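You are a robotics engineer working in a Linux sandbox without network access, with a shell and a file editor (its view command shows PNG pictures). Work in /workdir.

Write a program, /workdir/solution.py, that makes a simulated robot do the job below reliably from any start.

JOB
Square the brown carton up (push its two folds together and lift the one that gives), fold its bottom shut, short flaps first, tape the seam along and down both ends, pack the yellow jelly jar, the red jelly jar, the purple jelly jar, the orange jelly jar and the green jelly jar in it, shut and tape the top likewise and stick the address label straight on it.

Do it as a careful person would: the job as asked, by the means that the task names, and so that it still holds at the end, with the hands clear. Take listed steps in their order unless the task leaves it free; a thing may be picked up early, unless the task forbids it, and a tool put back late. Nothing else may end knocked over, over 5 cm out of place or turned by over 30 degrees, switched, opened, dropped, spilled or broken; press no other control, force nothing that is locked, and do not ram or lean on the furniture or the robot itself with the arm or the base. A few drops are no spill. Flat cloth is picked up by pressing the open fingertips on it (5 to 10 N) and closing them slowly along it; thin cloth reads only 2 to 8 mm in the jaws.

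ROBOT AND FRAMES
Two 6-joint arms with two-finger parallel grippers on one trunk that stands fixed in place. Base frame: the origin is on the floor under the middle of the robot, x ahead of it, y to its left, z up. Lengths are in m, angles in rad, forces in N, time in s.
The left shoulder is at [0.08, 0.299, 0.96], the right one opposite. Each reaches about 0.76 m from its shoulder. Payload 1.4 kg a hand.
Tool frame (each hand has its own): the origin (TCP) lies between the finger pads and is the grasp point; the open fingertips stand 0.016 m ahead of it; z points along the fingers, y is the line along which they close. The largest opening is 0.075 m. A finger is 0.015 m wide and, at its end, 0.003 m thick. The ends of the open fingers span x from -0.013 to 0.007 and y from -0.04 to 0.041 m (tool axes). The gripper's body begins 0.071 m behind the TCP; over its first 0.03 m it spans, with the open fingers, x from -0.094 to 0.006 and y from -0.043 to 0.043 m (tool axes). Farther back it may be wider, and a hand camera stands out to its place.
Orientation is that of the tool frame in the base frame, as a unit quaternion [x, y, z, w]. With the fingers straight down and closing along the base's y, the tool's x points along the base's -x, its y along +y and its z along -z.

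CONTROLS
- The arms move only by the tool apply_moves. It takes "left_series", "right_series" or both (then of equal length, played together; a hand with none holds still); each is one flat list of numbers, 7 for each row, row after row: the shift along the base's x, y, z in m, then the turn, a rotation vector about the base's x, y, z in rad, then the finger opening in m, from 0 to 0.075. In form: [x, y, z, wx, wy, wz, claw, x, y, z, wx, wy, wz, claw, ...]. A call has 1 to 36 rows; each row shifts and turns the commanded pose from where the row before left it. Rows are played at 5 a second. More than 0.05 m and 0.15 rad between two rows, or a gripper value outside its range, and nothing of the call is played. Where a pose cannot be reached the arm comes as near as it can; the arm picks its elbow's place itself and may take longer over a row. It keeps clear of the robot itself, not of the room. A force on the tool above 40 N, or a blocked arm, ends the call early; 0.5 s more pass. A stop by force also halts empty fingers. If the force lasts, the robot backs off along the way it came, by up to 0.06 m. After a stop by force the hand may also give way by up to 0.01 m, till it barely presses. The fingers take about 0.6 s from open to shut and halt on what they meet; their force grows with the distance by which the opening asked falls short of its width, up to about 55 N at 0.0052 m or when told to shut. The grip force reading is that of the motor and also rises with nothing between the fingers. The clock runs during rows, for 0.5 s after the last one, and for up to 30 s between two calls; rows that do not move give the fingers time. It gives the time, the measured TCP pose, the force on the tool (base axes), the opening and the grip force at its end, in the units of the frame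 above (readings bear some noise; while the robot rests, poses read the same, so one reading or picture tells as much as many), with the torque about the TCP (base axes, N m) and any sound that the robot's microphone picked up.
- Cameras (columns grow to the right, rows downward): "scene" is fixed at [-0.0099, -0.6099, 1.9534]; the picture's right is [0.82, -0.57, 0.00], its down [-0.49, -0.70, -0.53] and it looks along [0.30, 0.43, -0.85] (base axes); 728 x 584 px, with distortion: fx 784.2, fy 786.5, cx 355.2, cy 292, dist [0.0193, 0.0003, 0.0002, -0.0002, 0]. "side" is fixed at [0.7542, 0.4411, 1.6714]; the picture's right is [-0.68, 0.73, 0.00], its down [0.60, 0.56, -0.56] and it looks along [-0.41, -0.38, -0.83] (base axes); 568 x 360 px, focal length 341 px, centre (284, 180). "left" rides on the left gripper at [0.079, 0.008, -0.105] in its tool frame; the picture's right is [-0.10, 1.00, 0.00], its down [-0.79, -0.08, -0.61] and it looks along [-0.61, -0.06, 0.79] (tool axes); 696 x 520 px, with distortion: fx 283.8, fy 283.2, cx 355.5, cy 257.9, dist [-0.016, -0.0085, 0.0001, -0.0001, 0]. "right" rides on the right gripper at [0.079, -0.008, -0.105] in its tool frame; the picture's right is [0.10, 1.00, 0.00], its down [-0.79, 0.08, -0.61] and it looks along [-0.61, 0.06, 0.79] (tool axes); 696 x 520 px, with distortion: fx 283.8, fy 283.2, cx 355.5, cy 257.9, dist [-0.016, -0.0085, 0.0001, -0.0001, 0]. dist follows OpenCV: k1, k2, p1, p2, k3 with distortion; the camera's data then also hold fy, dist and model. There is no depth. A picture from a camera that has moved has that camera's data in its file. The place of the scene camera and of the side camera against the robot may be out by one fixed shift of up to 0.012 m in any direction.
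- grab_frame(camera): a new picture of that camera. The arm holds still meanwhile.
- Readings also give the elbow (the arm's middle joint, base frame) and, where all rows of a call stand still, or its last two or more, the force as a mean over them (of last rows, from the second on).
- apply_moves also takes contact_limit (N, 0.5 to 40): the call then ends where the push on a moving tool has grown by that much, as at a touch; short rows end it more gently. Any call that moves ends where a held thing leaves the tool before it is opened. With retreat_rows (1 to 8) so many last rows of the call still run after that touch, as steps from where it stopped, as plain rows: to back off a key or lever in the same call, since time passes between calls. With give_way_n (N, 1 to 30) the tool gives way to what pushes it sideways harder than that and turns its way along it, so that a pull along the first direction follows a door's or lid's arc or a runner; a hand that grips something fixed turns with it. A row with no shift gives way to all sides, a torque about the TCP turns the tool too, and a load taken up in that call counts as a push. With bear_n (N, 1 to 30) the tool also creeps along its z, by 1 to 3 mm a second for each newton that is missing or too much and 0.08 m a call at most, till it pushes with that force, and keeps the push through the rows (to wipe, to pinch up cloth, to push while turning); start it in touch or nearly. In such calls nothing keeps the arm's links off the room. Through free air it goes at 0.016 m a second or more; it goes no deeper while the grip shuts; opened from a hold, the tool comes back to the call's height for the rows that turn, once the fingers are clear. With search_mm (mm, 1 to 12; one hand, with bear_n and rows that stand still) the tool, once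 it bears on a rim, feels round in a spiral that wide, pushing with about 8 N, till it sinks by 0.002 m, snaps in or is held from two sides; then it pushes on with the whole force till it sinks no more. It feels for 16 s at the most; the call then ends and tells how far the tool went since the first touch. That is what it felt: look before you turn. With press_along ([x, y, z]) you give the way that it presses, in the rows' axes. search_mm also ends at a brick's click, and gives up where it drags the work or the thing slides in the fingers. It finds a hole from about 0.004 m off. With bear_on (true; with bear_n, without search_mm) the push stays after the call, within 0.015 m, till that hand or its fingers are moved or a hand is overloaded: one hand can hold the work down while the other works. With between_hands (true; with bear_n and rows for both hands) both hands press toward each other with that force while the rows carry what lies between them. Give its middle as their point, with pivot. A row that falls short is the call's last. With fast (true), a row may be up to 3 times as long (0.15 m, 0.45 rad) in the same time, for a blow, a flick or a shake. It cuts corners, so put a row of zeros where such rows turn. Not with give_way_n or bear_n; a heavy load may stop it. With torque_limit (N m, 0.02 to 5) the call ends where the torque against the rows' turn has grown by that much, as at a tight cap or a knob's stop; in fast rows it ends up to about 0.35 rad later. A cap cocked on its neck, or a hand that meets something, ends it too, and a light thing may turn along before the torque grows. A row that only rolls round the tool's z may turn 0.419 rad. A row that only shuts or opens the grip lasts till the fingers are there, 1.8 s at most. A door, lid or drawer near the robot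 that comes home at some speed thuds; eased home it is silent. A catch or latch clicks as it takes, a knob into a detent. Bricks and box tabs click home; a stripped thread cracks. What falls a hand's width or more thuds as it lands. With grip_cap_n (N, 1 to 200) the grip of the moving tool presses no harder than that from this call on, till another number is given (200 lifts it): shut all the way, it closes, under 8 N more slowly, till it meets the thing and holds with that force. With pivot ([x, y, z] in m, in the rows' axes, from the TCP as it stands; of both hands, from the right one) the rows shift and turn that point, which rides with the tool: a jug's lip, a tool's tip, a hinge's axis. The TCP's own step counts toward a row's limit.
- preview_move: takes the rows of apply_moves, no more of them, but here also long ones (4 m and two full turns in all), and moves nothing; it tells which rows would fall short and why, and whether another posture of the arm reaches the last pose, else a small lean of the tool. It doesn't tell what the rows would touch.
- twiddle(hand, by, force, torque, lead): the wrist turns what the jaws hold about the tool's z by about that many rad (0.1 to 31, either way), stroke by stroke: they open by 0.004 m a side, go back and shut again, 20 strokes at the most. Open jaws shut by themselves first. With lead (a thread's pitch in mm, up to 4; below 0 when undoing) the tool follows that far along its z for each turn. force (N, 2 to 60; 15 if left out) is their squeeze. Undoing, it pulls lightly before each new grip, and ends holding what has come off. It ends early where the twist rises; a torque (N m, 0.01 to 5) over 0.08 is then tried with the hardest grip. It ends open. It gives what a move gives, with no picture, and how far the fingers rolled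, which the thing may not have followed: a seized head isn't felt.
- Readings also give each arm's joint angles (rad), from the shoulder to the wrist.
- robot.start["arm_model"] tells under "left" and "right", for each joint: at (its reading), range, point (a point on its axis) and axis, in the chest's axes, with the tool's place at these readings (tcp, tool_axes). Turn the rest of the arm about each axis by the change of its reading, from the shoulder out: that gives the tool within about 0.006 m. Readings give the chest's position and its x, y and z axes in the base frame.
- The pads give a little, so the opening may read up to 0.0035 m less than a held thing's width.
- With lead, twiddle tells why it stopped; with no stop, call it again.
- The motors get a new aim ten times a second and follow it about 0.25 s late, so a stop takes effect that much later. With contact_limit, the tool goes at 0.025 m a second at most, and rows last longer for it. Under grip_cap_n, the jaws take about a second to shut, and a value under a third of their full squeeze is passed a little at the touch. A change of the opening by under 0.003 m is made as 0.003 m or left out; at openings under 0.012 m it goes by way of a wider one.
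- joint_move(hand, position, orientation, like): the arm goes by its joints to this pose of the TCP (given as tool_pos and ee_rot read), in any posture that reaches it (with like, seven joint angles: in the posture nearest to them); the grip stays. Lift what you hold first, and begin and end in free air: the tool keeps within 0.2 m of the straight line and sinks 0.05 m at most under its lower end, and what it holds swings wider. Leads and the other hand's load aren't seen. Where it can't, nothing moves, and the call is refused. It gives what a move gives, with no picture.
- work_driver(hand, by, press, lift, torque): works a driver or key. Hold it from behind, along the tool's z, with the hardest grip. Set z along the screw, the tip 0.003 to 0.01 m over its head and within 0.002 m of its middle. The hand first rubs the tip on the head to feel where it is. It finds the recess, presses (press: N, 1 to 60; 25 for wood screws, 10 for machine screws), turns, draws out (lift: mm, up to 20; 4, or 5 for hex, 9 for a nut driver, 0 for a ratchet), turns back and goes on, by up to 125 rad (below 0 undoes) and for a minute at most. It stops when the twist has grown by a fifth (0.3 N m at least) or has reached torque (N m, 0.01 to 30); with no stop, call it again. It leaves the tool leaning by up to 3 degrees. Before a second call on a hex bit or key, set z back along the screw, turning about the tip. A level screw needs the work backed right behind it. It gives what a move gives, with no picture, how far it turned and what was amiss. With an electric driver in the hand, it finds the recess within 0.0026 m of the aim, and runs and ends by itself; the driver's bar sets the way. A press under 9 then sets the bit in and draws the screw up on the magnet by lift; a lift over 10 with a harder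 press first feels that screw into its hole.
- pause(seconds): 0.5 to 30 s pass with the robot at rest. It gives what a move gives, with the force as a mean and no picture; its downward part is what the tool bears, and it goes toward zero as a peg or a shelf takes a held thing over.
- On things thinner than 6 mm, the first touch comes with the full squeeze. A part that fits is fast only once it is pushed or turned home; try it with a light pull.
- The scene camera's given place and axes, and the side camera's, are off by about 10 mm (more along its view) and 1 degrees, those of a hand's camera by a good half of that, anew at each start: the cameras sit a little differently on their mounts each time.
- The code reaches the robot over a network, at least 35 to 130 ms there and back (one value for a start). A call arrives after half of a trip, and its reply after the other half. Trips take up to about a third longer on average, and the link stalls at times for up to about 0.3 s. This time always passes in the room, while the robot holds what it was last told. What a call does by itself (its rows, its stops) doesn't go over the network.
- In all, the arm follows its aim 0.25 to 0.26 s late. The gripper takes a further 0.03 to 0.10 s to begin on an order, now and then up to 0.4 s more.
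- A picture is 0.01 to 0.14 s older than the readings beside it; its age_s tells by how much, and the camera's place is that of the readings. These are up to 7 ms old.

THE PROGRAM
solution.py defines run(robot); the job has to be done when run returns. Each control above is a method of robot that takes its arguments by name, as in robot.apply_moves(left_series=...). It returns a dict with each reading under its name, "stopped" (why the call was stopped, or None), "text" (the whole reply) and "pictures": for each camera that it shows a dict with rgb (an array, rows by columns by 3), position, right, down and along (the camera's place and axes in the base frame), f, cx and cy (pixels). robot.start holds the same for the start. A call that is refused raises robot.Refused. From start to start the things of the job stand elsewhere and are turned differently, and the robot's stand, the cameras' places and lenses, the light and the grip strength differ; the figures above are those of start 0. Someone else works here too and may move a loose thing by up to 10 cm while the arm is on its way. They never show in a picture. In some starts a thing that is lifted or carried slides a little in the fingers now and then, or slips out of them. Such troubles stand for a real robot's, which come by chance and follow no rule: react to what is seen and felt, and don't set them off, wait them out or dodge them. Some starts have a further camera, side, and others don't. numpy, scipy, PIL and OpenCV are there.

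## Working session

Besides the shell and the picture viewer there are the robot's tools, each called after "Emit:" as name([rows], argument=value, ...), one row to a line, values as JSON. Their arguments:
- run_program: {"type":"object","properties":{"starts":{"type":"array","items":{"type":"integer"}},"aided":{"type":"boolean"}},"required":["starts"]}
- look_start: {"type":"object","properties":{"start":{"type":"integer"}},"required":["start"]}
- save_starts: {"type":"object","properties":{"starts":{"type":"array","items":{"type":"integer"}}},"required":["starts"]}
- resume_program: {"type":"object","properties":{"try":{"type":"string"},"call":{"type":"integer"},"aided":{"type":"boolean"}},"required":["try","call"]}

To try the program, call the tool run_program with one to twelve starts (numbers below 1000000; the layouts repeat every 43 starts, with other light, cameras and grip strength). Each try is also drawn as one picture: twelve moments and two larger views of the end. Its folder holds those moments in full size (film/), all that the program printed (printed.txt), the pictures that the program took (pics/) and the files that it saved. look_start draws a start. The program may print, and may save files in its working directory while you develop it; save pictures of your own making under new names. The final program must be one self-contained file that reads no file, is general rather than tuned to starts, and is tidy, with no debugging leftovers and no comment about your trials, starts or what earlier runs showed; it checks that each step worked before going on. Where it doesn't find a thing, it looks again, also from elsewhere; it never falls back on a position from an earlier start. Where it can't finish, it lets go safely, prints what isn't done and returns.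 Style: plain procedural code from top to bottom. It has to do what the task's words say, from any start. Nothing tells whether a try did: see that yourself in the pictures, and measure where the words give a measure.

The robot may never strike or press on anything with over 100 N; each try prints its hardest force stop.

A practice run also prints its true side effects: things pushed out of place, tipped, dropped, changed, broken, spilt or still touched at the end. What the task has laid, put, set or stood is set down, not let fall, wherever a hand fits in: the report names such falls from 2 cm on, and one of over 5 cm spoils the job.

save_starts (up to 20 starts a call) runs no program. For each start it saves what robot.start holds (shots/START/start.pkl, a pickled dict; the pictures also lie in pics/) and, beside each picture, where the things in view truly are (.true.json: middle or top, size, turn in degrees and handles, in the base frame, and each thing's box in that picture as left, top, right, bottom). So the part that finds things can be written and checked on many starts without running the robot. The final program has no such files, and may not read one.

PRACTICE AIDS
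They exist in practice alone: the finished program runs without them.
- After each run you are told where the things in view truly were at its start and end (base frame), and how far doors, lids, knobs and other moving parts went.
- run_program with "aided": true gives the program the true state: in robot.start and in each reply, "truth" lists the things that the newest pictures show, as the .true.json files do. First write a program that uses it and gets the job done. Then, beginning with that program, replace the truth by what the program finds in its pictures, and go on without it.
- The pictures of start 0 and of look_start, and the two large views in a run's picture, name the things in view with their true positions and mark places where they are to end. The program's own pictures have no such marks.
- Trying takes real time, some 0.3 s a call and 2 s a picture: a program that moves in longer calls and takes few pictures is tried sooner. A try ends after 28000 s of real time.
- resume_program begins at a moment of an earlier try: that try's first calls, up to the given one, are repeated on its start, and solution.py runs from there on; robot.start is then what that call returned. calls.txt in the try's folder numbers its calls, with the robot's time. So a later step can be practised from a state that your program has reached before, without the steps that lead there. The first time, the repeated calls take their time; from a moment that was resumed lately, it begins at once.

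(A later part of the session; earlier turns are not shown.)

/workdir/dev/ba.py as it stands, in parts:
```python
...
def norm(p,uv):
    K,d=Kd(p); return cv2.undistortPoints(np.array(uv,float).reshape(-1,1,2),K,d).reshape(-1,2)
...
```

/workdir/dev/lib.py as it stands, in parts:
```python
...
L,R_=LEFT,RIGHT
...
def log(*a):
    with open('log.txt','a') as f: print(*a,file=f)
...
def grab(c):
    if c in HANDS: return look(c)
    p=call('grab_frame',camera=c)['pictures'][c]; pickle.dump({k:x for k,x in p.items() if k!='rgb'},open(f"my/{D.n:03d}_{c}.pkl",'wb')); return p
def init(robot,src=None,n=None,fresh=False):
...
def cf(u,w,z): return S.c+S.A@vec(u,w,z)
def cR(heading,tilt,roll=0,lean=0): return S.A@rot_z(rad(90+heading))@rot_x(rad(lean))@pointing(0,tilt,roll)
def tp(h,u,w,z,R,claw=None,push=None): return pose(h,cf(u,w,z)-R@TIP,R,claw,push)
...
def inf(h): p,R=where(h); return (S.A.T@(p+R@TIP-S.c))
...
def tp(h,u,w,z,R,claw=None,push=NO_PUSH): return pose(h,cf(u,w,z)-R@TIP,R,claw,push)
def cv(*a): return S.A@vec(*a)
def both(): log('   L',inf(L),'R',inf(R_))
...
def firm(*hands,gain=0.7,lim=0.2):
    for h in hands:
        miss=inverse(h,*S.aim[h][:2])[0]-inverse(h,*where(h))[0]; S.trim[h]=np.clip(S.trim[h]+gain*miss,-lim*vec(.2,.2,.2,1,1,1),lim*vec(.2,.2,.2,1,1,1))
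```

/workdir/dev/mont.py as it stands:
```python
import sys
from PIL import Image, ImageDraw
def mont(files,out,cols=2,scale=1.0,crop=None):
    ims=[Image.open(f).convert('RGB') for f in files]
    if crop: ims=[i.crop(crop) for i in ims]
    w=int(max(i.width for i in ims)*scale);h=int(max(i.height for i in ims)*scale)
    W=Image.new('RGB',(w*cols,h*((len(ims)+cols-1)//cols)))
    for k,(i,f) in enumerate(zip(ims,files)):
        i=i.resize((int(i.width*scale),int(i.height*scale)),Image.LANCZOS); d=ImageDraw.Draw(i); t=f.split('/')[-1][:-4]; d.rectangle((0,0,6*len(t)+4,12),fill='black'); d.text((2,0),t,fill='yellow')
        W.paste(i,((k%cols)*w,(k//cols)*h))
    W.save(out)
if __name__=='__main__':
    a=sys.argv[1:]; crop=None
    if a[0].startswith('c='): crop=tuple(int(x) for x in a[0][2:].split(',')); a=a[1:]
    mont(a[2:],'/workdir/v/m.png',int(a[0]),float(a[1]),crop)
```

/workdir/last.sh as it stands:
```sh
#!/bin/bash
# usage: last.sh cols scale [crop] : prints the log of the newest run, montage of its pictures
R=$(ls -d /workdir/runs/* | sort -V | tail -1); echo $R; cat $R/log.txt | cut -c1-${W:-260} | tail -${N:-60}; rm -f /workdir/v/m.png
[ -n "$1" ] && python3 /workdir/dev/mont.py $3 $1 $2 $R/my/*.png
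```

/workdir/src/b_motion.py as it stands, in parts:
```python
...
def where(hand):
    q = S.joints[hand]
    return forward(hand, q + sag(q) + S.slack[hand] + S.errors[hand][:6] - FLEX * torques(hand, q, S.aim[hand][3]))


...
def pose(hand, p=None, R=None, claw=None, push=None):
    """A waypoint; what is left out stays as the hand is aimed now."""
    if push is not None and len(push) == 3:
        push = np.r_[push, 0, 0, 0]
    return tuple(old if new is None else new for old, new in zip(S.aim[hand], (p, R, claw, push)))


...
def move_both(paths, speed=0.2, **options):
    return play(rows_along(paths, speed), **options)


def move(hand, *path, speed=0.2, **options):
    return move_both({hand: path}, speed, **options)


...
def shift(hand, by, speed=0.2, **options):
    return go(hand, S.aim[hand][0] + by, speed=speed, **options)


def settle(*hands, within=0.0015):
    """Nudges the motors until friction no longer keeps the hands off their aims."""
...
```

```bash
cd /workdir; cat >> dev/lib.py <<'E'
def straddle(h,u,wn,z,o,R,push=NO_PUSH):
    "pose with the near (-w) fingertip's inner edge at (u,wn,z)"
    y=R[:,1]*np.sign(R[:,1]@S.A[:,1])
    return pose(h,cf(u,wn,z)+y*o/2-R@TIP,R,o,np.r_[push,0,0,0][:6])
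def arc(b,r=0.06,off=0.004):
    a=rad(b); return -0.075+r*np.sin(a)-off*np.cos(a), r*np.cos(a)+off*np.sin(a)
E
cat > solution.py <<'E'
import sys; sys.path.insert(0,'/workdir/dev')
from lib import *
@main
def run(robot):
    init(robot,'045',72)
    U=0.0; u=S.A[:,0]
    hold=S.aim[R_]
    R=cR(0,22,-90)
    go(L,*straddle(L,U,-0.095,0.105,0.075,R)); move(L,straddle(L,U,-0.095,0.058,0.075,R),speed=0.08); settle(L); both()
    for b,f,t,o in ((0,1,22,.075),(10,3,20,.075),(20,5,18,.075),(30,5.5,16,.075),(40,5.5,14,.075),(50,5.5,12,.07),(60,5.5,10,.06)):
        out=cv(0,-np.cos(rad(b)),np.sin(rad(b))); F=-out*f
        w=straddle(L,U,*arc(b),o,cR(0,t,-90),F)
        Fh=F*[1,1,0]; lever=cf(U,*arc(b))-(hold[0]+hold[1]@TIP)
        pr=hold[3]+np.r_[-Fh,-np.cross(lever*[1,1,0],Fh)]
        move_both({L:[w],R_:[pose(R_,push=pr)]},speed=0.04); both()
    grab('side')
E

```

```text
(no output)
```

Emit:
resume_program(try="runs/045_start17", call=72, aided=true)

```text
start 17: the program ran to its end; ended at 132 s after 11 calls; force stops 0; side effects: pc carton back bottom is still touched; pc carton front bottom is still touched; picture: runs/046_start17/film.png
truly, at the start (base frame, m): brown carton middle [0.445, 0.085, 0.742], turned -90.0 degrees; jelly jar middle [0.331, 0.439, 0.772], turned 65.0 degrees; brown carton inside top [0.4, 0.085, 0.818], turned -90.0 degrees; jelly jar middle [0.409, 0.342, 0.772], turned -115.0 degrees; jelly jar middle [0.426, 0.441, 0.772], turned -154.0 degrees; jelly jar middle [0.51, -0.43, 0.772], turned -110.0 degrees; jelly jar middle [0.369, -0.496, 0.772], turned 27.0 degrees; address label middle [0.54, 0.305, 0.815], turned -90.0 degrees; red tape gun middle [0.489, -0.303, 0.769], turned 5.0 degrees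; parcel twine middle [0.61, -0.49, 0.778], turned -90.0 degrees; brown carton right bottom flap middle [0.36, -0.1, 0.744], turned to -0.0 degrees (shut 90.0, open 0.0); gift tag box middle [0.57, 0.535, 0.755], turned -82.0 degrees; brown carton right wall middle [0.445, -0.1, 0.744], turned to 2.0 degrees (shut 90.0, open 0.0); brown carton back bottom flap middle [0.356, -0.065, 0.751], turned to 0.0 degrees (shut 90.0, open 0.0); brown carton back wall middle [0.445, -0.065, 0.751], turned to 178.0 degrees (shut 90.0, open 0.0); label feeder middle [0.566, 0.305, 0.777], turned -90.0 degrees
truly, at the end (base frame, m): brown carton middle [0.364, 0.079, 0.866], turned -129.0 degrees; jelly jar middle [0.331, 0.439, 0.772], turned 65.0 degrees; brown carton inside top [0.424, 0.03, 0.911], turned -129.0 degrees; jelly jar middle [0.409, 0.342, 0.772], turned -115.0 degrees; jelly jar middle [0.426, 0.441, 0.772], turned -154.0 degrees; jelly jar middle [0.51, -0.43, 0.772], turned -110.0 degrees; jelly jar middle [0.369, -0.496, 0.772], turned 27.0 degrees; address label middle [0.54, 0.305, 0.815], turned -90.0 degrees; brown carton right bottom flap middle [0.377, -0.029, 0.914], turned to 88.6 degrees (shut 90.0, open 0.0); brown carton front bottom flap middle [0.384, 0.063, 0.945], turned to 42.7 degrees (shut 90.0, open 0.0); brown carton back bottom flap middle [0.455, 0.0, 0.936], turned to 60.2 degrees (shut 90.0, open 0.0); brown carton right wall middle [0.352, -0.058, 0.866], turned to 88.3 degrees (shut 90.0, open 0.0); brown carton left bottom flap middle [0.468, 0.087, 0.915], turned to 87.9 degrees (shut 90.0, open 0.0); brown carton back wall middle [0.481, -0.021, 0.866], turned to 91.7 degrees (shut 90.0, open 0.0); brown carton left wall middle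 [0.493, 0.115, 0.866], turned to 88.3 degrees (shut 90.0, open 0.0); brown carton right top flap middle [0.352, -0.057, 0.782], turned to 1.3 degrees (shut 90.0, open 0.0)
truly, parts that move: brown carton right bottom flap turns from 90 (shut) to 0 (open) degrees: -0 at the start, -0 to 93.5 on the way, 88.6 at the end; brown carton right wall turns from 90 (shut) to 0 (open) degrees: 2 at the start, 2 to 88.4 on the way, 88.3 at the end; brown carton back bottom flap turns from 90 (shut) to 0 (open) degrees: 0 at the start, -4.2 to 60.2 on the way, 60.2 at the end; brown carton back wall turns from 90 (shut) to 0 (open) degrees: 178 at the start, 91.6 to 178 on the way, 91.7 at the end; brown carton front bottom flap turns from 90 (shut) to 0 (open) degrees: -1.4 at the start, -1.4 to 42.7 on the way, 42.7 at the end; brown carton left bottom flap turns from 90 (shut) to 0 (open) degrees: 95.3 at the start, 86.2 to 95.7 on the way, 87.9 at the end; brown carton left wall turns from 90 (shut) to 0 (open) degrees: 87.4 at the start, 87.4 to 88.4 on the way, 88.3 at the end; brown carton front top flap turns from 90 (shut) to 0 (open) degrees: 1.6 at the start, 1.4 to 2.1 on the way, 1.4 at the end
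```

```bash
cd /workdir; ./last.sh 1 2 c=150,0,450,250
```

```text
/workdir/runs/046_start17
#73 [122] L[0.378 0.082 1.044] e[2 -1 -1] r0 F[-3 3 -2] o75 g0 C[0.363 0.081 0.866] y-128 t90 bb:59 bt:0 bw:93 fb:-1 lb:86 rb:89 rt:1 rw:87
#74 [123] L[0.378 0.083 0.996] e[1 -1 -2] r1 F[2 -2 2] o75 g0 C[0.363 0.081 0.866] y-128 t90 bb:59 bw:93 fb:-1 lb:86 lw:87 rb:89 rt:1 rw:87
#75 [124] settle L[0.376 0.083 0.998] e[0 -1 0] r0 F[0 -1 0] o75 g0 C[0.363 0.081 0.866] y-128 t90 bb:59 bw:93 fb:-1 lb:86 lw:87 rb:89 rt:1 rw:87
   L [ 0.    -0.06   0.072] R [0.075 0.037 0.023]
#76 [126] L[0.389 0.072 1.004] e[0 -2 3] r1 F[-2 2 -1] o75 g0 R[0.403 -0.047 0.937] e[0 0 -2] r1 F[0 0 2] o3 g56 C[0.363 0.081 0.867] y-128 t90 bb:60 bw:93 fb:1 lb:86 lw:87 rb:89 rt:1 rw:87
   L [ 0.002 -0.043  0.078] R [0.075 0.036 0.022]
#77 [127] L[0.395 0.066 1.002] e[-3 -1 3] r1 F[-1 1 2] o75 g0 R[0.403 -0.047 0.937] e[0 0 -1] r1 F[3 -2 1] o3 g56 C[0.363 0.081 0.866] y-129 t90 bb:60 bw:92 fb:7 lb:86 lw:88 rb:89 rt:1 rw:88
   L [ 0.003 -0.035  0.076] R [0.075 0.037 0.023]
#78 [128] L[0.403 0.06 0.999] e[-4 -1 3] r1 F[-8 6 -2] o75 g1 R[0.403 -0.048 0.936] e[0 -1 -3] r1 F[4 -2 1] o3 g56 C[0.363 0.08 0.866] y-129 t90 bb:60 bw:92 fb:15 lb:87 lw:88 rb:89 rt:1 rw:88
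   L [ 0.003 -0.026  0.072] R [0.076 0.037 0.022]
#79 [129] L[0.408 0.055 0.995] e[-8 1 4] r1 F[-7 4 2] o75 g1 R[0.403 -0.048 0.936] e[0 -1 -3] r1 F[5 -2 1] o3 g56 C[0.363 0.08 0.867] y-129 t90 bb:60 bw:92 fb:20 lb:87 lw:88 rb:89 rt:1 rw:88
   L [ 0.004 -0.019  0.068] R [0.076 0.037 0.022]
#80 [130] L[0.418 0.048 0.989] e[-6 0 5] r1 F[-7 6 3] o75 g1 R[0.403 -0.048 0.937] e[0 -1 -2] r1 F[4 -2 1] o3 g56 C[0.363 0.08 0.867] y-129 t90 bb:60 bw:92 fb:32 lb:87 lw:88 rb:89 rt:1 rw:88
   L [ 0.004 -0.008  0.062] R [0.075 0.038 0.022]
#81 [131] L[0.424 0.044 0.981] e[-5 -2 5] r1 F[-6 3 4] o70 g1 R[0.403 -0.048 0.936] e[0 -1 -3] r1 F[5 -2 1] o3 g56 C[0.363 0.079 0.866] y-129 t90 bb:60 bw:92 fb:42 lb:88 lw:88 rb:89 rt:1 rw:88
   L [ 0.004 -0.     0.054] R [0.075 0.038 0.021]
#82 [132] L[0.423 0.045 0.979] e[-9 1 13] r1 F[-5 3 8] o60 g2 R[0.403 -0.048 0.936] e[0 -1 -3] r1 F[3 -2 2] o3 g55 C[0.364 0.079 0.866] y-129 t90 bb:60 bw:92 fb:43 lb:88 lw:88 rb:89 rt:1 rw:88
   L [ 0.004 -0.003  0.051] R [0.075 0.038 0.021]
```

View /workdir/v/m.png

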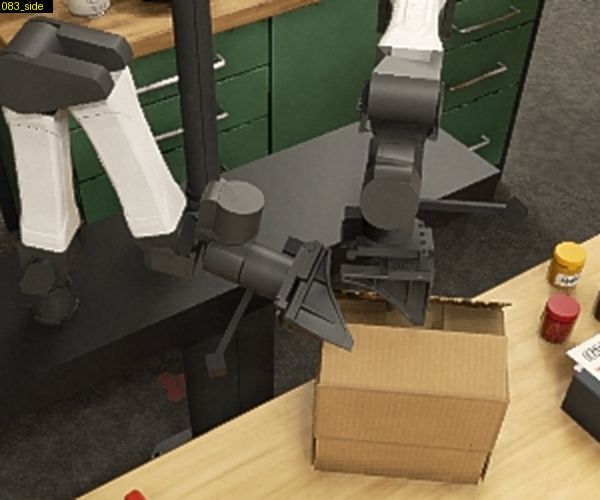

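```bash
cd /workdir; cat > solution.py <<'E'
import sys; sys.path.insert(0,'/workdir/dev')
from lib import *
@main
def run(robot):
    init(robot,'046',82)
    U=0.0; u=S.A[:,0]
    move_both({L:[straddle(L,U,-0.03,0.03,0.06,cR(0,8,-90),cv(0,2,-10))],R_:[pose(R_,push=np.r_[-cv(0,2,0),0.2*u])]},speed=0.04); both()
    move_both({L:[straddle(L,U,-0.027,0.025,0.055,cR(0,7,-90),cv(0,0,-11))],R_:[pose(R_,push=NO_PUSH)]},speed=0.04); both()
    go(R_,claw=0.014); shift(R_,cv(0.05,0,0.012),speed=0.06); both()
    for z,o,f in((0.015,0.05,12),(0.004,0.045,13),(0.004,0.045,14)):
        move(L,straddle(L,U,-o/2,z,o,cR(0,5,-90),cv(0,0,-f)),speed=0.04); both()
    shift(R_,cv(0.03,0,0.05)); 
    grab('side')
E

```

```text
(no output)
```

Emit:
resume_program(try="runs/046_start17", call=82, aided=true)

```text
start 17: the program ran to its end; ended at 141 s after 9 calls; force stops 0; side effects: pc carton is still touched; pc carton front bottom is still touched; picture: runs/047_start17/film.png
truly, at the start (base frame, m): brown carton middle [0.445, 0.085, 0.742], turned -90.0 degrees; jelly jar middle [0.331, 0.439, 0.772], turned 65.0 degrees; brown carton inside top [0.4, 0.085, 0.818], turned -90.0 degrees; jelly jar middle [0.409, 0.342, 0.772], turned -115.0 degrees; jelly jar middle [0.426, 0.441, 0.772], turned -154.0 degrees; jelly jar middle [0.51, -0.43, 0.772], turned -110.0 degrees; jelly jar middle [0.369, -0.496, 0.772], turned 27.0 degrees; address label middle [0.54, 0.305, 0.815], turned -90.0 degrees; red tape gun middle [0.489, -0.303, 0.769], turned 5.0 degrees; parcel twine middle [0.61, -0.49, 0.778], turned -90.0 degrees; brown carton right bottom flap middle [0.36, -0.1, 0.744], turned to -0.0 degrees (shut 90.0, open 0.0); gift tag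 box middle [0.57, 0.535, 0.755], turned -82.0 degrees; brown carton right wall middle [0.445, -0.1, 0.744], turned to 2.0 degrees (shut 90.0, open 0.0); brown carton back bottom flap middle [0.356, -0.065, 0.751], turned to 0.0 degrees (shut 90.0, open 0.0); brown carton back wall middle [0.445, -0.065, 0.751], turned to 178.0 degrees (shut 90.0, open 0.0); label feeder middle [0.566, 0.305, 0.777], turned -90.0 degrees
truly, at the end (base frame, m): brown carton middle [0.387, 0.061, 0.866], turned -128.0 degrees; jelly jar middle [0.331, 0.439, 0.772], turned 65.0 degrees; brown carton inside top [0.447, 0.013, 0.911], turned -128.0 degrees; jelly jar middle [0.409, 0.342, 0.772], turned -115.0 degrees; jelly jar middle [0.426, 0.441, 0.772], turned -154.0 degrees; jelly jar middle [0.51, -0.43, 0.772], turned -110.0 degrees; jelly jar middle [0.369, -0.496, 0.772], turned 27.0 degrees; address label middle [0.54, 0.305, 0.815], turned -90.0 degrees; brown carton front bottom flap middle [0.397, 0.053, 0.953], turned to 18.7 degrees (shut 90.0, open 0.0); brown carton right bottom flap middle [0.401, -0.048, 0.914], turned to 88.3 degrees (shut 90.0, open 0.0); brown carton left bottom flap middle [0.49, 0.069, 0.915], turned to 87.9 degrees (shut 90.0, open 0.0); brown carton back bottom flap middle [0.487, -0.027, 0.949], turned to 33.7 degrees (shut 90.0, open 0.0); brown carton right wall middle [0.376, -0.077, 0.866], turned to 87.4 degrees (shut 90.0, open 0.0); brown carton left wall middle [0.515, 0.098, 0.866], turned to 87.4 degrees (shut 90.0, open 0.0); brown carton back wall middle [0.503, -0.04, 0.866], turned to 92.6 degrees (shut 90.0, open 0.0); brown carton front top flap middle [0.386, 0.061, 0.778], turned to -1.6 degrees (shut 90.0, open 0.0)
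truly, parts that move: brown carton right bottom flap turns from 90 (shut) to 0 (open) degrees: -0 at the start, -0 to 88.9 on the way, 88.3 at the end; brown carton right wall turns from 90 (shut) to 0 (open) degrees: 2 at the start, 2 to 88.4 on the way, 87.4 at the end; brown carton back bottom flap turns from 90 (shut) to 0 (open) degrees: 0 at the start, 0 to 60.2 on the way, 33.7 at the end; brown carton back wall turns from 90 (shut) to 0 (open) degrees: 178 at the start, 91.6 to 178 on the way, 92.6 at the end; brown carton front bottom flap turns from 90 (shut) to 0 (open) degrees: -1.4 at the start, -1.4 to 45.4 on the way, 18.7 at the end; brown carton left bottom flap turns from 90 (shut) to 0 (open) degrees: 86.2 at the start, 86.2 to 88.6 on the way, 87.9 at the end; brown carton right top flap turns from 90 (shut) to 0 (open) degrees: 1.3 at the start, 1.3 to 1.3 on the way, 1.3 at the end; brown carton back top flap turns from 90 (shut) to 0 (open) degrees: 0.5 at the start, 0.5 to 0.5 on the way, 0.5 at the end
```

```bash
cd /workdir; ./last.sh 1 2 c=150,0,450,250
```

```text
/workdir/runs/047_start17
#83 [133] L[0.42 0.047 0.972] e[-8 1 11] r1 F[-6 4 12] o60 g0 R[0.403 -0.047 0.935] e[0 0 -3] r1 F[2 -2 0] o3 g56 C[0.364 0.079 0.866] y-129 t90 bb:60 bw:92 fb:43 lb:88 lw:88 rb:89 rt:1 rw:88
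   L [ 0.004 -0.007  0.045] R [0.075 0.037 0.021]
#84 [134] L[0.409 0.055 0.953] e[-19 10 -3] r5 F[-2 2 10] o55 g0 R[0.403 -0.048 0.937] e[0 -1 -2] r0 F[1 0 0] o3 g56 C[0.365 0.079 0.866] y-129 t90 bb:59 bw:92 fb:45 lb:88 lw:88 rb:89 rt:1 rw:88
   L [ 0.003 -0.022  0.026] R [0.075 0.038 0.023]
#85 [135] R[0.404 -0.048 0.94 ] e[1 -1 1] r1 F[1 -1 1] o14 g1 C[0.365 0.079 0.866] y-129 t90 bb:53 bw:92 fb:45 lb:88 lw:88 rb:89 rt:1 rw:88
#86 [137] R[0.373 -0.084 0.951] e[-1 4 1] r1 F[1 2 -1] o14 g0 C[0.366 0.079 0.866] y-129 t90 bb:34 bw:93 fb:44 lb:89 lw:87 rb:88 rt:1 rw:87
   L [ 0.004 -0.023  0.025] R [0.122 0.034 0.037]
#87 [138] L[0.408 0.054 0.919] e[-21 8 -26] r7 F[-2 0 1] o50 g0 C[0.385 0.062 0.866] y-128 t90 bb:34 bw:93 fb:23 ft:-2 lb:88 lw:87 rb:88 rw:87
   L [ 0.006 -0.023 -0.009] R [0.122 0.034 0.037]
#88 [139] L[0.408 0.054 0.92 ] e[-20 8 -13] r6 F[-4 1 9] o45 g3 C[0.387 0.061 0.866] y-128 t90 bb:34 bw:93 fb:19 ft:-2 lb:88 lw:87 rb:88 rw:87
   L [ 0.005 -0.023 -0.008] R [0.122 0.034 0.037]
#89 [140] L[0.408 0.054 0.92 ] e[-20 8 -14] r6 F[-3 0 12] o45 g4 C[0.387 0.061 0.866] y-128 t90 bb:34 bw:93 fb:19 ft:-2 lb:88 lw:87 rb:88 rw:87
   L [ 0.005 -0.023 -0.008] R [0.122 0.034 0.037]
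#90 [141] R[0.354 -0.109 0.998] e[-2 3 -3] r1 F[1 0 0] o14 g0 C[0.387 0.061 0.866] y-128 t90 bb:34 bw:93 fb:19 ft:-2 lb:88 lw:87 rb:88 rw:87
```

View /workdir/v/m.png

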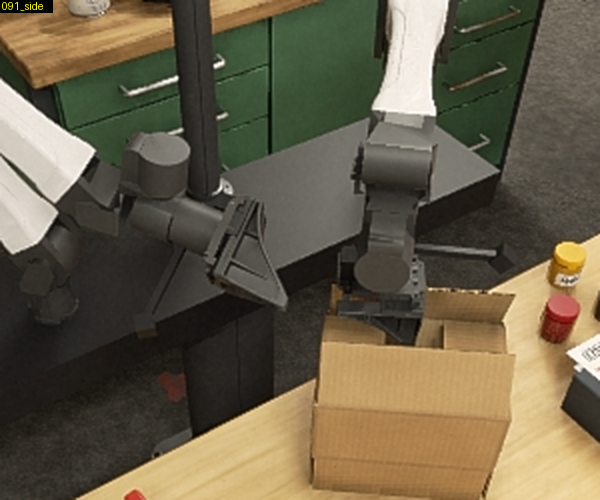

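```bash
cd /workdir; cat >> dev/lib.py <<'E'
def miss(h): p,R=where(h); return S.aim[h][0]+S.aim[h][1]@TIP-p-R@TIP
def follow(goals,within=0.004,tries=3,speed=0.04,gain=0.7):
    move_both({h:[w] for h,w in goals.items()},speed=speed)
    for _ in range(tries):
        off=[h for h in goals if np.linalg.norm(miss(h))>within]
        if not off: break
        firm(*off,gain=gain,lim=0.25); move_both({h:[S.aim[h]] for h in off})
E
cat > solution.py <<'E'
import sys; sys.path.insert(0,'/workdir/dev')
from lib import *
@main
def run(robot):
    init(robot,'046',81)
    U=0.0; u=S.A[:,0]
    hold=(*S.aim[R_][:3],np.r_[-2*EZ,u*0.27])
    for b,f,t,o in ((50,7,12,.07),(60,7,10,.065),(68,7,10,.06),(76,7,10,.055)):
        out=cv(0,-np.cos(rad(b)),np.sin(rad(b))); F=-out*f
        w=straddle(L,U,*arc(b),o,cR(0,t,-90),F)
        Fh=F*[1,1,0]; lever=cf(U,*arc(b))-(hold[0]+hold[1]@TIP)
        pr=hold[3]+np.r_[-Fh,-np.cross(lever*[1,1,0],Fh)]
        follow({L:w,R_:pose(R_,push=pr)}); both(); log(S.trim[L])
    grab('side')
    move_both({L:[straddle(L,U,-0.022,0.018,0.05,cR(0,8,-90),cv(0,1,-9))],R_:[pose(R_,push=NO_PUSH)]},speed=0.04); both()
    go(R_,claw=0.014); shift(R_,cv(0.05,0,0.012),speed=0.06); both()
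    for z,o,f in((0.012,0.045,12),(0.004,0.045,13)):
        follow({L:straddle(L,U,-o/2,z,o,cR(0,5,-90),cv(0,0,-f))}); both(); log(S.trim[L])
    shift(R_,cv(0.03,0,0.05)); 
    grab('side')
E

```

```text
(no output)
```

Emit:
resume_program(try="runs/046_start17", call=81, aided=true)

```text
start 17: the program ran to its end; ended at 158 s after 30 calls; force stops 0; side effects: pc carton back bottom is still touched; pc carton front bottom is still touched; picture: runs/048_start17/film.png
truly, at the start (base frame, m): brown carton middle [0.445, 0.085, 0.742], turned -90.0 degrees; jelly jar middle [0.331, 0.439, 0.772], turned 65.0 degrees; brown carton inside top [0.4, 0.085, 0.818], turned -90.0 degrees; jelly jar middle [0.409, 0.342, 0.772], turned -115.0 degrees; jelly jar middle [0.426, 0.441, 0.772], turned -154.0 degrees; jelly jar middle [0.51, -0.43, 0.772], turned -110.0 degrees; jelly jar middle [0.369, -0.496, 0.772], turned 27.0 degrees; address label middle [0.54, 0.305, 0.815], turned -90.0 degrees; red tape gun middle [0.489, -0.303, 0.769], turned 5.0 degrees; parcel twine middle [0.61, -0.49, 0.778], turned -90.0 degrees; brown carton right bottom flap middle [0.36, -0.1, 0.744], turned to -0.0 degrees (shut 90.0, open 0.0); gift tag box middle [0.57, 0.535, 0.755], turned -82.0 degrees; brown carton right wall middle [0.445, -0.1, 0.744], turned to 2.0 degrees (shut 90.0, open 0.0); brown carton back bottom flap middle [0.356, -0.065, 0.751], turned to 0.0 degrees (shut 90.0, open 0.0); brown carton back wall middle [0.445, -0.065, 0.751], turned to 178.0 degrees (shut 90.0, open 0.0); label feeder middle [0.566, 0.305, 0.777], turned -90.0 degrees
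truly, at the end (base frame, m): brown carton middle [0.368, 0.096, 0.864], turned -136.0 degrees; jelly jar middle [0.331, 0.439, 0.772], turned 65.0 degrees; brown carton inside top [0.421, 0.041, 0.91], turned -136.0 degrees; jelly jar middle [0.409, 0.342, 0.772], turned -115.0 degrees; jelly jar middle [0.426, 0.441, 0.772], turned -154.0 degrees; jelly jar middle [0.51, -0.43, 0.772], turned -110.0 degrees; jelly jar middle [0.369, -0.496, 0.772], turned 27.0 degrees; address label middle [0.54, 0.305, 0.815], turned -90.0 degrees; brown carton back bottom flap middle [0.443, 0.009, 0.92], turned to 85.0 degrees (shut 90.0, open 0.0); brown carton front bottom flap middle [0.394, 0.069, 0.915], turned to 90.0 degrees (shut 90.0, open 0.0); brown carton left bottom flap middle [0.47, 0.092, 0.912], turned to 89.7 degrees (shut 90.0, open 0.0); brown carton right bottom flap middle [0.367, -0.014, 0.912], turned to 89.7 degrees (shut 90.0, open 0.0); brown carton back wall middle [0.47, -0.019, 0.866], turned to 92.6 degrees (shut 90.0, open 0.0); brown carton left wall middle [0.499, 0.117, 0.865], turned to 87.4 degrees (shut 90.0, open 0.0); brown carton right wall middle [0.339, -0.04, 0.865], turned to 87.4 degrees (shut 90.0, open 0.0); brown carton front top flap middle [0.376, 0.088, 0.777], turned to 14.8 degrees (shut 90.0, open 0.0)
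truly, parts that move: brown carton right bottom flap turns from 90 (shut) to 0 (open) degrees: -0 at the start, -0 to 90 on the way, 89.7 at the end; brown carton right wall turns from 90 (shut) to 0 (open) degrees: 2 at the start, 2 to 88.4 on the way, 87.4 at the end; brown carton back bottom flap turns from 90 (shut) to 0 (open) degrees: 0 at the start, 0 to 85 on the way, 85 at the end; brown carton back wall turns from 90 (shut) to 0 (open) degrees: 178 at the start, 91.6 to 178 on the way, 92.6 at the end; brown carton front bottom flap turns from 90 (shut) to 0 (open) degrees: -1.4 at the start, -1.4 to 90.3 on the way, 90 at the end; brown carton left bottom flap turns from 90 (shut) to 0 (open) degrees: 86.2 at the start, 86.2 to 90 on the way, 89.7 at the end; brown carton right top flap turns from 90 (shut) to 0 (open) degrees: 1.3 at the start, 1.3 to 1.3 on the way, 1.3 at the end; brown carton back top flap turns from 90 (shut) to 0 (open) degrees: 0.5 at the start, -1.1 to 12.6 on the way, -1.1 at the end
```

```bash
cd /workdir; ./last.sh 2 1.5 c=150,0,450,250
```

```text
/workdir/runs/048_start17
#82 [132] follow L[0.424 0.043 0.981] e[-5 -2 5] r1 F[-2 1 9] o70 g2 R[0.404 -0.048 0.937] e[1 -1 -2] r1 F[4 -4 2] o3 g56 C[0.363 0.08 0.866] y-129 t90 bb:60 bw:92 fb:42 lb:88 lw:88 rb:89 rt:1 rw:88
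#83 [133] follow L[0.425 0.043 0.98 ] e[-4 -2 4] r1 F[-5 2 8] o70 g1 C[0.363 0.08 0.866] y-129 t90 bb:60 bw:92 fb:42 lb:88 lw:88 rb:89 rt:1 rw:88
#84 [133] follow L[0.426 0.044 0.98 ] e[-3 -1 4] r1 F[-8 4 8] o70 g1 C[0.363 0.08 0.866] y-129 t90 bb:60 bw:92 fb:43 lb:88 lw:88 rb:89 rt:1 rw:88
#85 [134] follow L[0.43 0.044 0.976] e[1 -2 0] r1 F[-8 6 6] o70 g2 C[0.365 0.082 0.866] y-129 t90 bb:60 bw:93 fb:48 lb:89 lw:87 rb:89 rt:1 rw:87
   L [0.001 0.005 0.049] R [0.075 0.038 0.022]
[ 0.011  0.018  0.006 -0.029  0.009 -0.004]
#86 [135] follow L[0.43 0.043 0.974] e[-3 1 7] r1 F[-8 5 10] o66 g1 R[0.404 -0.047 0.936] e[0 -1 -2] r1 F[6 -2 0] o3 g56 C[0.366 0.081 0.866] y-129 t90 bb:60 bw:93 fb:49 lb:89 lw:87 rb:89 rt:1 rw:87
#87 [136] follow L[0.43 0.043 0.973] e[-3 1 7] r0 F[-7 4 12] o66 g2 C[0.366 0.081 0.866] y-129 t90 bb:60 bw:93 fb:49 lb:89 lw:87 rb:89 rt:1 rw:87
#88 [137] follow L[0.431 0.043 0.973] e[-2 1 6] r0 F[-8 4 15] o66 g2 C[0.366 0.081 0.866] y-129 t90 bb:60 bw:93 fb:49 lb:89 lw:87 rb:89 rt:1 rw:87
#89 [138] follow L[0.431 0.044 0.973] e[-2 2 6] r0 F[-5 0 19] o66 g2 C[0.366 0.081 0.866] y-129 t90 bb:60 bw:93 fb:49 lb:89 lw:87 rb:89 rt:1 rw:87
   L [-0.     0.004  0.046] R [0.075 0.038 0.022]
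[ 0.012  0.045  0.021 -0.064  0.021  0.005]
#90 [139] follow L[0.43 0.045 0.972] e[-4 4 13] r1 F[-6 1 21] o60 g1 R[0.404 -0.047 0.936] e[0 -1 -2] r1 F[5 -1 0] o3 g56 C[0.367 0.08 0.866] y-129 t90 bb:60 bw:93 fb:49 lb:89 lw:87 rb:89 rt:1 rw:87
#91 [140] follow L[0.431 0.045 0.972] e[-4 3 13] r0 F[-9 4 20] o60 g2 C[0.367 0.08 0.866] y-129 t90 bb:60 bw:93 fb:49 lb:89 lw:87 rb:89 rt:1 rw:87
#92 [141] follow L[0.431 0.045 0.972] e[-4 3 14] r1 F[-8 2 24] o60 g2 C[0.367 0.08 0.866] y-129 t90 bb:60 bw:93 fb:49 lb:89 lw:87 rb:89 rt:1 rw:87
#93 [142] follow L[0.431 0.045 0.972] e[-4 4 13] r1 F[-11 4 21] o60 g2 C[0.367 0.08 0.866] y-129 t90 bb:60 bw:93 fb:49 lb:89 lw:87 rb:89 rt:1 rw:87
   L [-0.001  0.004  0.045] R [0.075 0.038 0.022]
[ 0.013  0.05   0.037 -0.121  0.016  0.019]
#94 [143] follow L[0.432 0.044 0.972] e[-3 3 21] r2 F[-8 2 26] o55 g1 R[0.406 -0.049 0.937] e[3 -2 -2] r1 F[8 -3 1] o3 g56 C[0.37 0.078 0.866] y-130 t90 bb:60 bw:93 fb:49 lb:89 lw:87 rb:89 rt:1 rw:87
#95 [144] follow L[0.432 0.044 0.97 ] e[-3 3 20] r2 F[-10 3 27] o55 g2 R[0.406 -0.049 0.937] e[3 -3 -2] r1 F[8 -2 1] o3 g56 C[0.37 0.078 0.866] y-130 t90 bb:60 bw:93 fb:49 lb:89 lw:87 rb:89 rt:1 rw:87
#96 [145] follow L[0.432 0.044 0.969] e[-3 3 18] r2 F[-12 4 24] o55 g2 R[0.406 -0.05 0.936] e[3 -3 -3] r1 F[8 -1 -1] o3 g56 C[0.37 0.078 0.866] y-130 t90 bb:60 bw:93 fb:49 lb:89 lw:87 rb:89 rt:1 rw:87
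#97 [146] follow L[0.432 0.043 0.969] e[-3 2 18] r2 F[-12 4 24] o55 g2 R[0.405 -0.051 0.936] e[2 -4 -2] r1 F[11 0 0] o3 g56 C[0.371 0.078 0.866] y-131 t90 bb:60 bw:93 fb:49 lb:89 lw:87 rb:89 rt:1 rw:87
   L [-0.     0.006  0.041] R [0.077 0.041 0.022]
[ 0.015  0.05   0.042 -0.161  0.008  0.025]
#99 [147] L[0.432 0.044 0.967] e[2 -1 18] r3 F[-10 2 26] o50 g2 R[0.405 -0.052 0.935] e[2 -5 -3] r2 F[11 1 0] o3 g56 C[0.373 0.077 0.866] y-131 t90 bb:60 bw:93 fb:49 lb:89 lw:87 rb:89 rt:1 rw:87
   L [-0.     0.005  0.039] R [0.078 0.042 0.021]
#100 [148] R[0.398 -0.043 0.935] e[-5 4 -4] r2 F[5 1 -3] o14 g0 C[0.389 0.076 0.866] y-136 t90 bb:69 bw:93 fb:86 lb:90 lw:87 rb:89 rt:1 rw:87
#101 [150] R[0.368 -0.078 0.956] e[-6 10 5] r3 F[1 -1 -3] o14 g0 C[0.391 0.074 0.866] y-136 t91 bb:68 bt:13 bw:93 fb:86 lb:90 lw:87 rb:89 rw:87
   L [-0.002  0.034  0.01 ] R [0.12  0.026 0.042]
#102 [151] follow L[0.456 0.028 0.932] e[27 -18 -10] r7 F[-6 2 15] o45 g0 C[0.391 0.075 0.866] y-136 t91 bb:77 bt:12 bw:93 fb:90 lb:90 lw:87 rb:90 rw:87
#103 [152] follow L[0.445 0.037 0.93 ] e[17 -8 -11] r3 F[-1 0 10] o45 g0 C[0.382 0.084 0.866] y-136 t90 bb:81 bt:4 bw:93 fb:90 lb:90 lw:87 rb:90 rw:87
#104 [153] follow L[0.441 0.042 0.931] e[12 -4 -10] r2 F[3 -3 10] o45 g0 C[0.378 0.088 0.865] y-136 t90 bb:82 bt:0 bw:93 fb:90 lb:90 lw:87 rb:90 rw:87
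#105 [154] follow L[0.434 0.047 0.93 ] e[5 1 -11] r1 F[2 -2 10] o45 g0 C[0.371 0.093 0.865] y-136 t89 bb:84 bt:-1 bw:93 fb:90 lb:90 lw:87 rb:90 rw:87
   L [-0.004  0.003  0.003] R [0.121 0.027 0.041]
[ 0.004  0.008  0.002  0.062 -0.018 -0.013]
#106 [155] follow L[0.433 0.047 0.929] e[4 2 -4] r1 F[4 -2 13] o45 g0 C[0.371 0.093 0.865] y-136 t89 bb:85 bt:-1 bw:93 fb:90 lb:90 lw:87 rb:90 rw:87
#107 [155] follow L[0.431 0.049 0.929] e[3 3 -4] r1 F[5 -2 11] o45 g0 C[0.369 0.095 0.864] y-136 t89 bb:85 bt:-1 bw:93 fb:90 lb:90 lw:87 rb:90 rw:87
#108 [156] follow L[0.43 0.05 0.929] e[2 4 -4] r1 F[7 -2 11] o45 g0 C[0.368 0.095 0.864] y-136 t89 bb:85 bw:93 fb:90 ft:15 lb:90 lw:87 rb:90 rw:87
#109 [157] follow L[0.43 0.05 0.929] e[1 4 -4] r1 F[3 0 9] o45 g0 C[0.368 0.096 0.864] y-136 t89 bb:85 bw:93 fb:90 ft:15 lb:90 lw:87 rb:90 rw:87
   L [-0.004 -0.001  0.002] R [0.121 0.027 0.041]
[-0.011 -0.016  0.005  0.066 -0.031 -0.03 ]
#110 [158] R[0.35 -0.105 1.001] e[-7 7 1] r3 F[0 0 -2] o14 g0 C[0.368 0.096 0.864] y-136 t89 bb:85 bw:93 fb:90 ft:15 lb:90 lw:87 rb:90 rw:87
```

View /workdir/v/m.png

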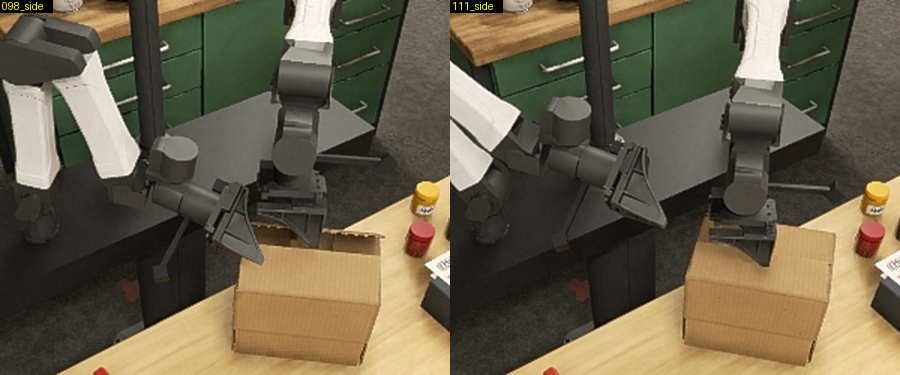

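```bash
cd /workdir; cat > solution.py <<'E'
import sys; sys.path.insert(0,'/workdir/dev')
from lib import *
@main
def run(robot):
    init(robot,'045',69)
    U=-0.01; u=S.A[:,0]; R=cR(0,25,0); W=-0.028
    hold=S.aim[R_]
    move(L,tp(L,0,W,0.01,R),tp(L,0,W-0.02,0.05,R),tp(L,0,W-0.04,0.10,R),speed=0.05); both()
    R=cR(0,22,-90)
    move(L,straddle(L,U,-0.095,0.105,0.075,R),straddle(L,U,-0.095,0.058,0.075,R),speed=0.1); settle(L); both()
    for b,f,t,o in ((0,1,20,.075),(10,4,18,.075),(20,5.5,16,.075),(30,6,14,.075),(40,6,12,.075),(48,6,10,.075)):
        out=cv(0,-np.cos(rad(b)),np.sin(rad(b))); F=-out*f
        w=straddle(L,U,*arc(b,0.058),o,cR(0,t,-90),F)
        Fh=F*[1,1,0]; lever=cf(U,*arc(b))-(hold[0]+hold[1]@TIP)
        pr=hold[3]+np.r_[-Fh,-np.cross(lever*[1,1,0],Fh)]
        move_both({L:[w],R_:[pose(R_,push=pr)]},speed=0.04)
    both(); grab('side')
    def roof(b,t,f,r=0.056):
        wn,z=arc(b,r); return straddle(L,U,wn,z,-2*wn,cR(0,t,-90),cv(0,0,-f))
    move_both({L:[roof(50,7,8)],R_:[pose(R_,push=NO_PUSH)]},speed=0.04); both()
    go(R_,claw=0.014); shift(R_,cv(0.05,0,0.012),speed=0.06); both()
    for b,t,f in ((60,5,10),(70,4,12),(80,3,13),(90,3,14)):
        move(L,roof(b,t,f),speed=0.04); both()
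    shift(R_,cv(0.03,0,0.05)); 
    grab('side')
E

```

```text
(no output)
```

Emit:
resume_program(try="runs/045_start17", call=69, aided=true)

```text
start 17: the program ran to its end; ended at 140 s after 19 calls; force stops 0; side effects: pc carton is still touched; picture: runs/049_start17/film.png
truly, at the start (base frame, m): brown carton middle [0.445, 0.085, 0.742], turned -90.0 degrees; jelly jar middle [0.331, 0.439, 0.772], turned 65.0 degrees; brown carton inside top [0.4, 0.085, 0.818], turned -90.0 degrees; jelly jar middle [0.409, 0.342, 0.772], turned -115.0 degrees; jelly jar middle [0.426, 0.441, 0.772], turned -154.0 degrees; jelly jar middle [0.51, -0.43, 0.772], turned -110.0 degrees; jelly jar middle [0.369, -0.496, 0.772], turned 27.0 degrees; address label middle [0.54, 0.305, 0.815], turned -90.0 degrees; red tape gun middle [0.489, -0.303, 0.769], turned 5.0 degrees; parcel twine middle [0.61, -0.49, 0.778], turned -90.0 degrees; brown carton right bottom flap middle [0.36, -0.1, 0.744], turned to -0.0 degrees (shut 90.0, open 0.0); gift tag box middle [0.57, 0.535, 0.755], turned -82.0 degrees; brown carton right wall middle [0.445, -0.1, 0.744], turned to 2.0 degrees (shut 90.0, open 0.0); brown carton back bottom flap middle [0.356, -0.065, 0.751], turned to 0.0 degrees (shut 90.0, open 0.0); brown carton back wall middle [0.445, -0.065, 0.751], turned to 178.0 degrees (shut 90.0, open 0.0); label feeder middle [0.566, 0.305, 0.777], turned -90.0 degrees
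truly, at the end (base frame, m): brown carton middle [0.394, 0.053, 0.866], turned -129.0 degrees; jelly jar middle [0.331, 0.439, 0.772], turned 65.0 degrees; brown carton inside top [0.454, 0.005, 0.911], turned -129.0 degrees; jelly jar middle [0.409, 0.342, 0.772], turned -115.0 degrees; jelly jar middle [0.426, 0.441, 0.772], turned -154.0 degrees; jelly jar middle [0.51, -0.43, 0.772], turned -110.0 degrees; jelly jar middle [0.369, -0.496, 0.772], turned 27.0 degrees; address label middle [0.54, 0.305, 0.815], turned -90.0 degrees; brown carton front bottom flap middle [0.404, 0.045, 0.953], turned to 20.0 degrees (shut 90.0, open 0.0); brown carton left bottom flap middle [0.5, 0.062, 0.918], turned to 82.2 degrees (shut 90.0, open 0.0); brown carton right bottom flap middle [0.407, -0.053, 0.918], turned to 82.9 degrees (shut 90.0, open 0.0); brown carton back bottom flap middle [0.502, -0.035, 0.953], turned to 22.1 degrees (shut 90.0, open 0.0); brown carton left wall middle [0.524, 0.092, 0.866], turned to 89.8 degrees (shut 90.0, open 0.0); brown carton right wall middle [0.383, -0.082, 0.866], turned to 89.8 degrees (shut 90.0, open 0.0); brown carton back wall middle [0.513, -0.044, 0.866], turned to 90.2 degrees (shut 90.0, open 0.0); brown carton front top flap middle [0.393, 0.054, 0.778], turned to -1.4 degrees (shut 90.0, open 0.0)
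truly, parts that move: brown carton right bottom flap turns from 90 (shut) to 0 (open) degrees: -0 at the start, -0 to 93.5 on the way, 82.9 at the end; brown carton right wall turns from 90 (shut) to 0 (open) degrees: 2 at the start, 2 to 89.8 on the way, 89.8 at the end; brown carton back bottom flap turns from 90 (shut) to 0 (open) degrees: 0 at the start, -4.2 to 45.3 on the way, 22.1 at the end; brown carton back wall turns from 90 (shut) to 0 (open) degrees: 178 at the start, 90.2 to 178 on the way, 90.2 at the end; brown carton front bottom flap turns from 90 (shut) to 0 (open) degrees: -1.4 at the start, -1.4 to 41 on the way, 20 at the end; brown carton left bottom flap turns from 90 (shut) to 0 (open) degrees: 95.3 at the start, 82.2 to 95.7 on the way, 82.2 at the end; brown carton left wall turns from 90 (shut) to 0 (open) degrees: 87.4 at the start, 87.4 to 89.8 on the way, 89.8 at the end; brown carton front top flap turns from 90 (shut) to 0 (open) degrees: 1.6 at the start, -1.4 to 2.1 on the way, -1.4 at the end
```

```bash
cd /workdir; ./last.sh 2 1.5 c=150,0,450,250
```

```text
/workdir/runs/049_start17
#70 [117] L[0.371 0.089 1.022] e[2 0 -4] r1 F[-4 3 -3] o75 g0 C[0.363 0.082 0.866] y-128 t90 bb:44 bt:0 bw:92 fb:-1 lb:84 rb:88 rt:1 rw:88
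   L [-0.001 -0.066  0.096] R [0.075 0.045 0.032]
#71 [122] L[0.384 0.091 0.999] e[2 -1 0] r1 F[1 -1 1] o75 g0 C[0.363 0.082 0.866] y-129 t90 bb:44 bw:92 fb:-1 lb:84 lw:88 rb:88 rt:1 rw:88
#72 [122] settle L[0.382 0.092 0.997] e[0 0 -1] r0 F[2 -2 2] o75 g0 C[0.363 0.082 0.866] y-129 t90 bb:44 bw:92 fb:-1 lb:84 lw:88 rb:88 rt:1 rw:88
   L [-0.01  -0.06   0.071] R [0.076 0.045 0.032]
#73 [124] L[0.396 0.08 0.999] e[0 -2 2] r1 F[-3 3 -1] o75 g1 R[0.41 -0.052 0.948] e[0 0 -1] r0 F[1 -2 3] o3 g56 C[0.363 0.082 0.867] y-128 t90 bb:44 bw:92 fb:1 lb:84 lw:88 rb:89 rt:1 rw:88
#74 [125] L[0.401 0.075 0.997] e[-3 0 1] r1 F[-4 2 2] o75 g1 R[0.41 -0.052 0.948] e[0 0 -1] r1 F[3 -2 5] o3 g55 C[0.363 0.082 0.867] y-129 t90 bb:45 bw:92 fb:6 lb:84 lw:88 rb:88 rt:1 rw:88
#75 [126] L[0.408 0.07 0.996] e[-5 1 2] r1 F[-10 5 1] o75 g1 R[0.411 -0.053 0.948] e[1 -1 -1] r1 F[4 -3 3] o3 g56 C[0.364 0.081 0.867] y-129 t90 bb:45 bw:92 fb:12 lb:85 lw:88 rb:88 rt:1 rw:88
#76 [127] L[0.413 0.065 0.992] e[-9 2 4] r1 F[-9 6 3] o75 g1 R[0.411 -0.053 0.948] e[1 -1 -1] r1 F[3 -2 2] o3 g56 C[0.364 0.08 0.867] y-129 t90 bb:45 bw:92 fb:17 lb:85 lw:88 rb:88 rt:1 rw:88
#77 [128] L[0.422 0.058 0.987] e[-8 1 5] r0 F[-5 4 5] o75 g1 R[0.411 -0.053 0.947] e[1 -1 -2] r1 F[4 -2 2] o3 g56 C[0.364 0.079 0.867] y-130 t90 bb:45 bw:91 fb:28 lb:86 lw:89 rb:87 rt:1 rw:89
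#78 [129] L[0.431 0.051 0.979] e[-5 -3 4] r1 F[-8 5 2] o75 g1 R[0.411 -0.053 0.947] e[1 -1 -2] r1 F[6 2 0] o3 g56 C[0.364 0.078 0.867] y-130 t90 bb:45 bw:91 fb:40 lb:87 lw:89 rb:87 rt:1 rw:89
   L [-0.005  0.     0.052] R [0.075 0.046 0.031]
#80 [130] L[0.428 0.052 0.974] e[-5 -2 3] r1 F[0 -1 8] o70 g4 R[0.411 -0.052 0.948] e[1 0 -1] r0 F[1 1 0] o3 g56 C[0.365 0.078 0.866] y-130 t90 bb:45 bw:91 fb:41 lb:87 lw:89 rb:87 rt:1 rw:89
   L [-0.005 -0.003  0.047] R [0.075 0.046 0.032]
#81 [132] R[0.411 -0.052 0.947] e[1 0 -2] r0 F[0 0 0] o14 g0 STOP stopped in row 1 (left hand): the held thing left the tool; the commanded pose i C[0.365 0.078 0.866] y-130 t90 bb:45 bw:91 fb:40 lb:87 lw:89 rb:87 rt:1 rw:89
#82 [134] R[0.383 -0.09 0.961] e[2 3 0] r0 F[0 1 -3] o14 g0 C[0.365 0.078 0.866] y-130 t90 bb:45 bw:91 fb:40 lb:87 lw:89 rb:87 rt:1 rw:89
   L [-0.006 -0.003  0.048] R [0.122 0.045 0.045]
#83 [135] L[0.425 0.054 0.964] e[-9 0 -6] r3 F[0 -1 1] o57 g0 STOP stopped in row 2 (left hand): the held thing left the tool; the commanded pose i C[0.383 0.062 0.866] y-129 t90 bb:23 bw:90 fb:21 lb:82 lw:90 rb:83 rt:1 rw:90
   L [-0.005 -0.008  0.037] R [0.122 0.045 0.044]
#84 [136] L[0.419 0.056 0.941] e[-15 2 -12] r4 F[-5 6 0] o48 g0 C[0.388 0.058 0.866] y-129 t90 bb:22 bw:90 fb:20 ft:-1 lb:82 lw:90 rb:83 rw:90
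   L [-0.003 -0.015  0.013] R [0.122 0.045 0.044]
#85 [137] L[0.419 0.055 0.929] e[-16 2 -14] r4 F[0 0 1] o41 g0 C[0.394 0.053 0.866] y-129 t90 bb:22 bw:90 fb:20 ft:-1 lb:82 lw:90 rb:83 rw:90
   L [-0.002 -0.015  0.001] R [0.122 0.045 0.044]
#86 [138] L[0.418 0.056 0.927] e[-17 3 -5] r3 F[-4 2 5] o38 g0 C[0.394 0.053 0.866] y-129 t90 bb:22 bw:90 fb:20 ft:-1 lb:82 lw:90 rb:83 rw:90
   L [-0.002 -0.016 -0.   ] R [0.122 0.045 0.044]
#87 [139] R[0.365 -0.114 1.01 ] e[2 3 -1] r0 F[0 0 -2] o14 g0 C[0.394 0.053 0.866] y-129 t90 bb:22 bw:90 fb:20 ft:-1 lb:82 lw:90 rb:83 rw:90
```

View /workdir/v/m.png

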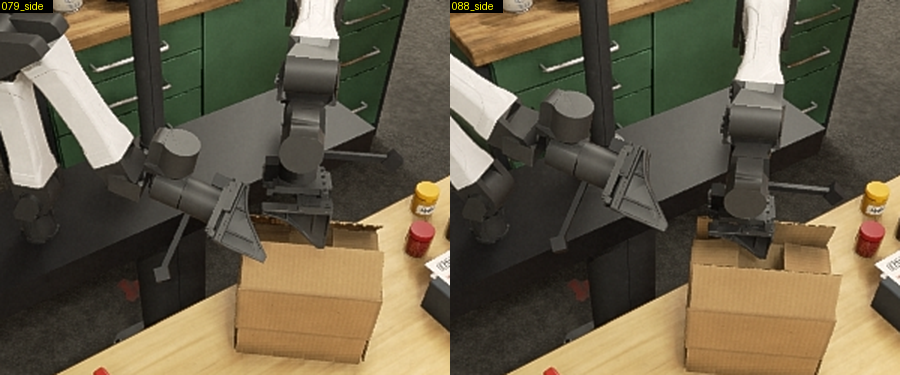

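```bash
cd /workdir; cat > solution.py <<'E'
import sys; sys.path.insert(0,'/workdir/dev')
from lib import *
@main
def run(robot):
    init(robot,'049',78)
    U=-0.01; u=S.A[:,0]
    move_both({L:[tp(L,U,0,0.042,cR(0,7,-90),0.075,cv(0,1.5,-12))],R_:[pose(R_,push=NO_PUSH)]},speed=0.04); both()
    go(R_,claw=0.014); shift(R_,cv(0.05,0,0.012),speed=0.06); both()
    o=0.075
    for z,t,f in ((0.035,5,14),(0.025,4,15),(0.015,3,16),(0.005,3,16),(0.004,3,16)):
        zm=inf(L)[2]; o=min(o,2*(0.075-np.sqrt(max(0.05**2-(zm-0.004)**2,0))))
        move(L,tp(L,U,0,z,cR(0,t,-90),o,cv(0,0,-f)),speed=0.04); both()
    shift(R_,cv(0.03,0,0.05)); 
    grab('side')
E

```

```text
(no output)
```

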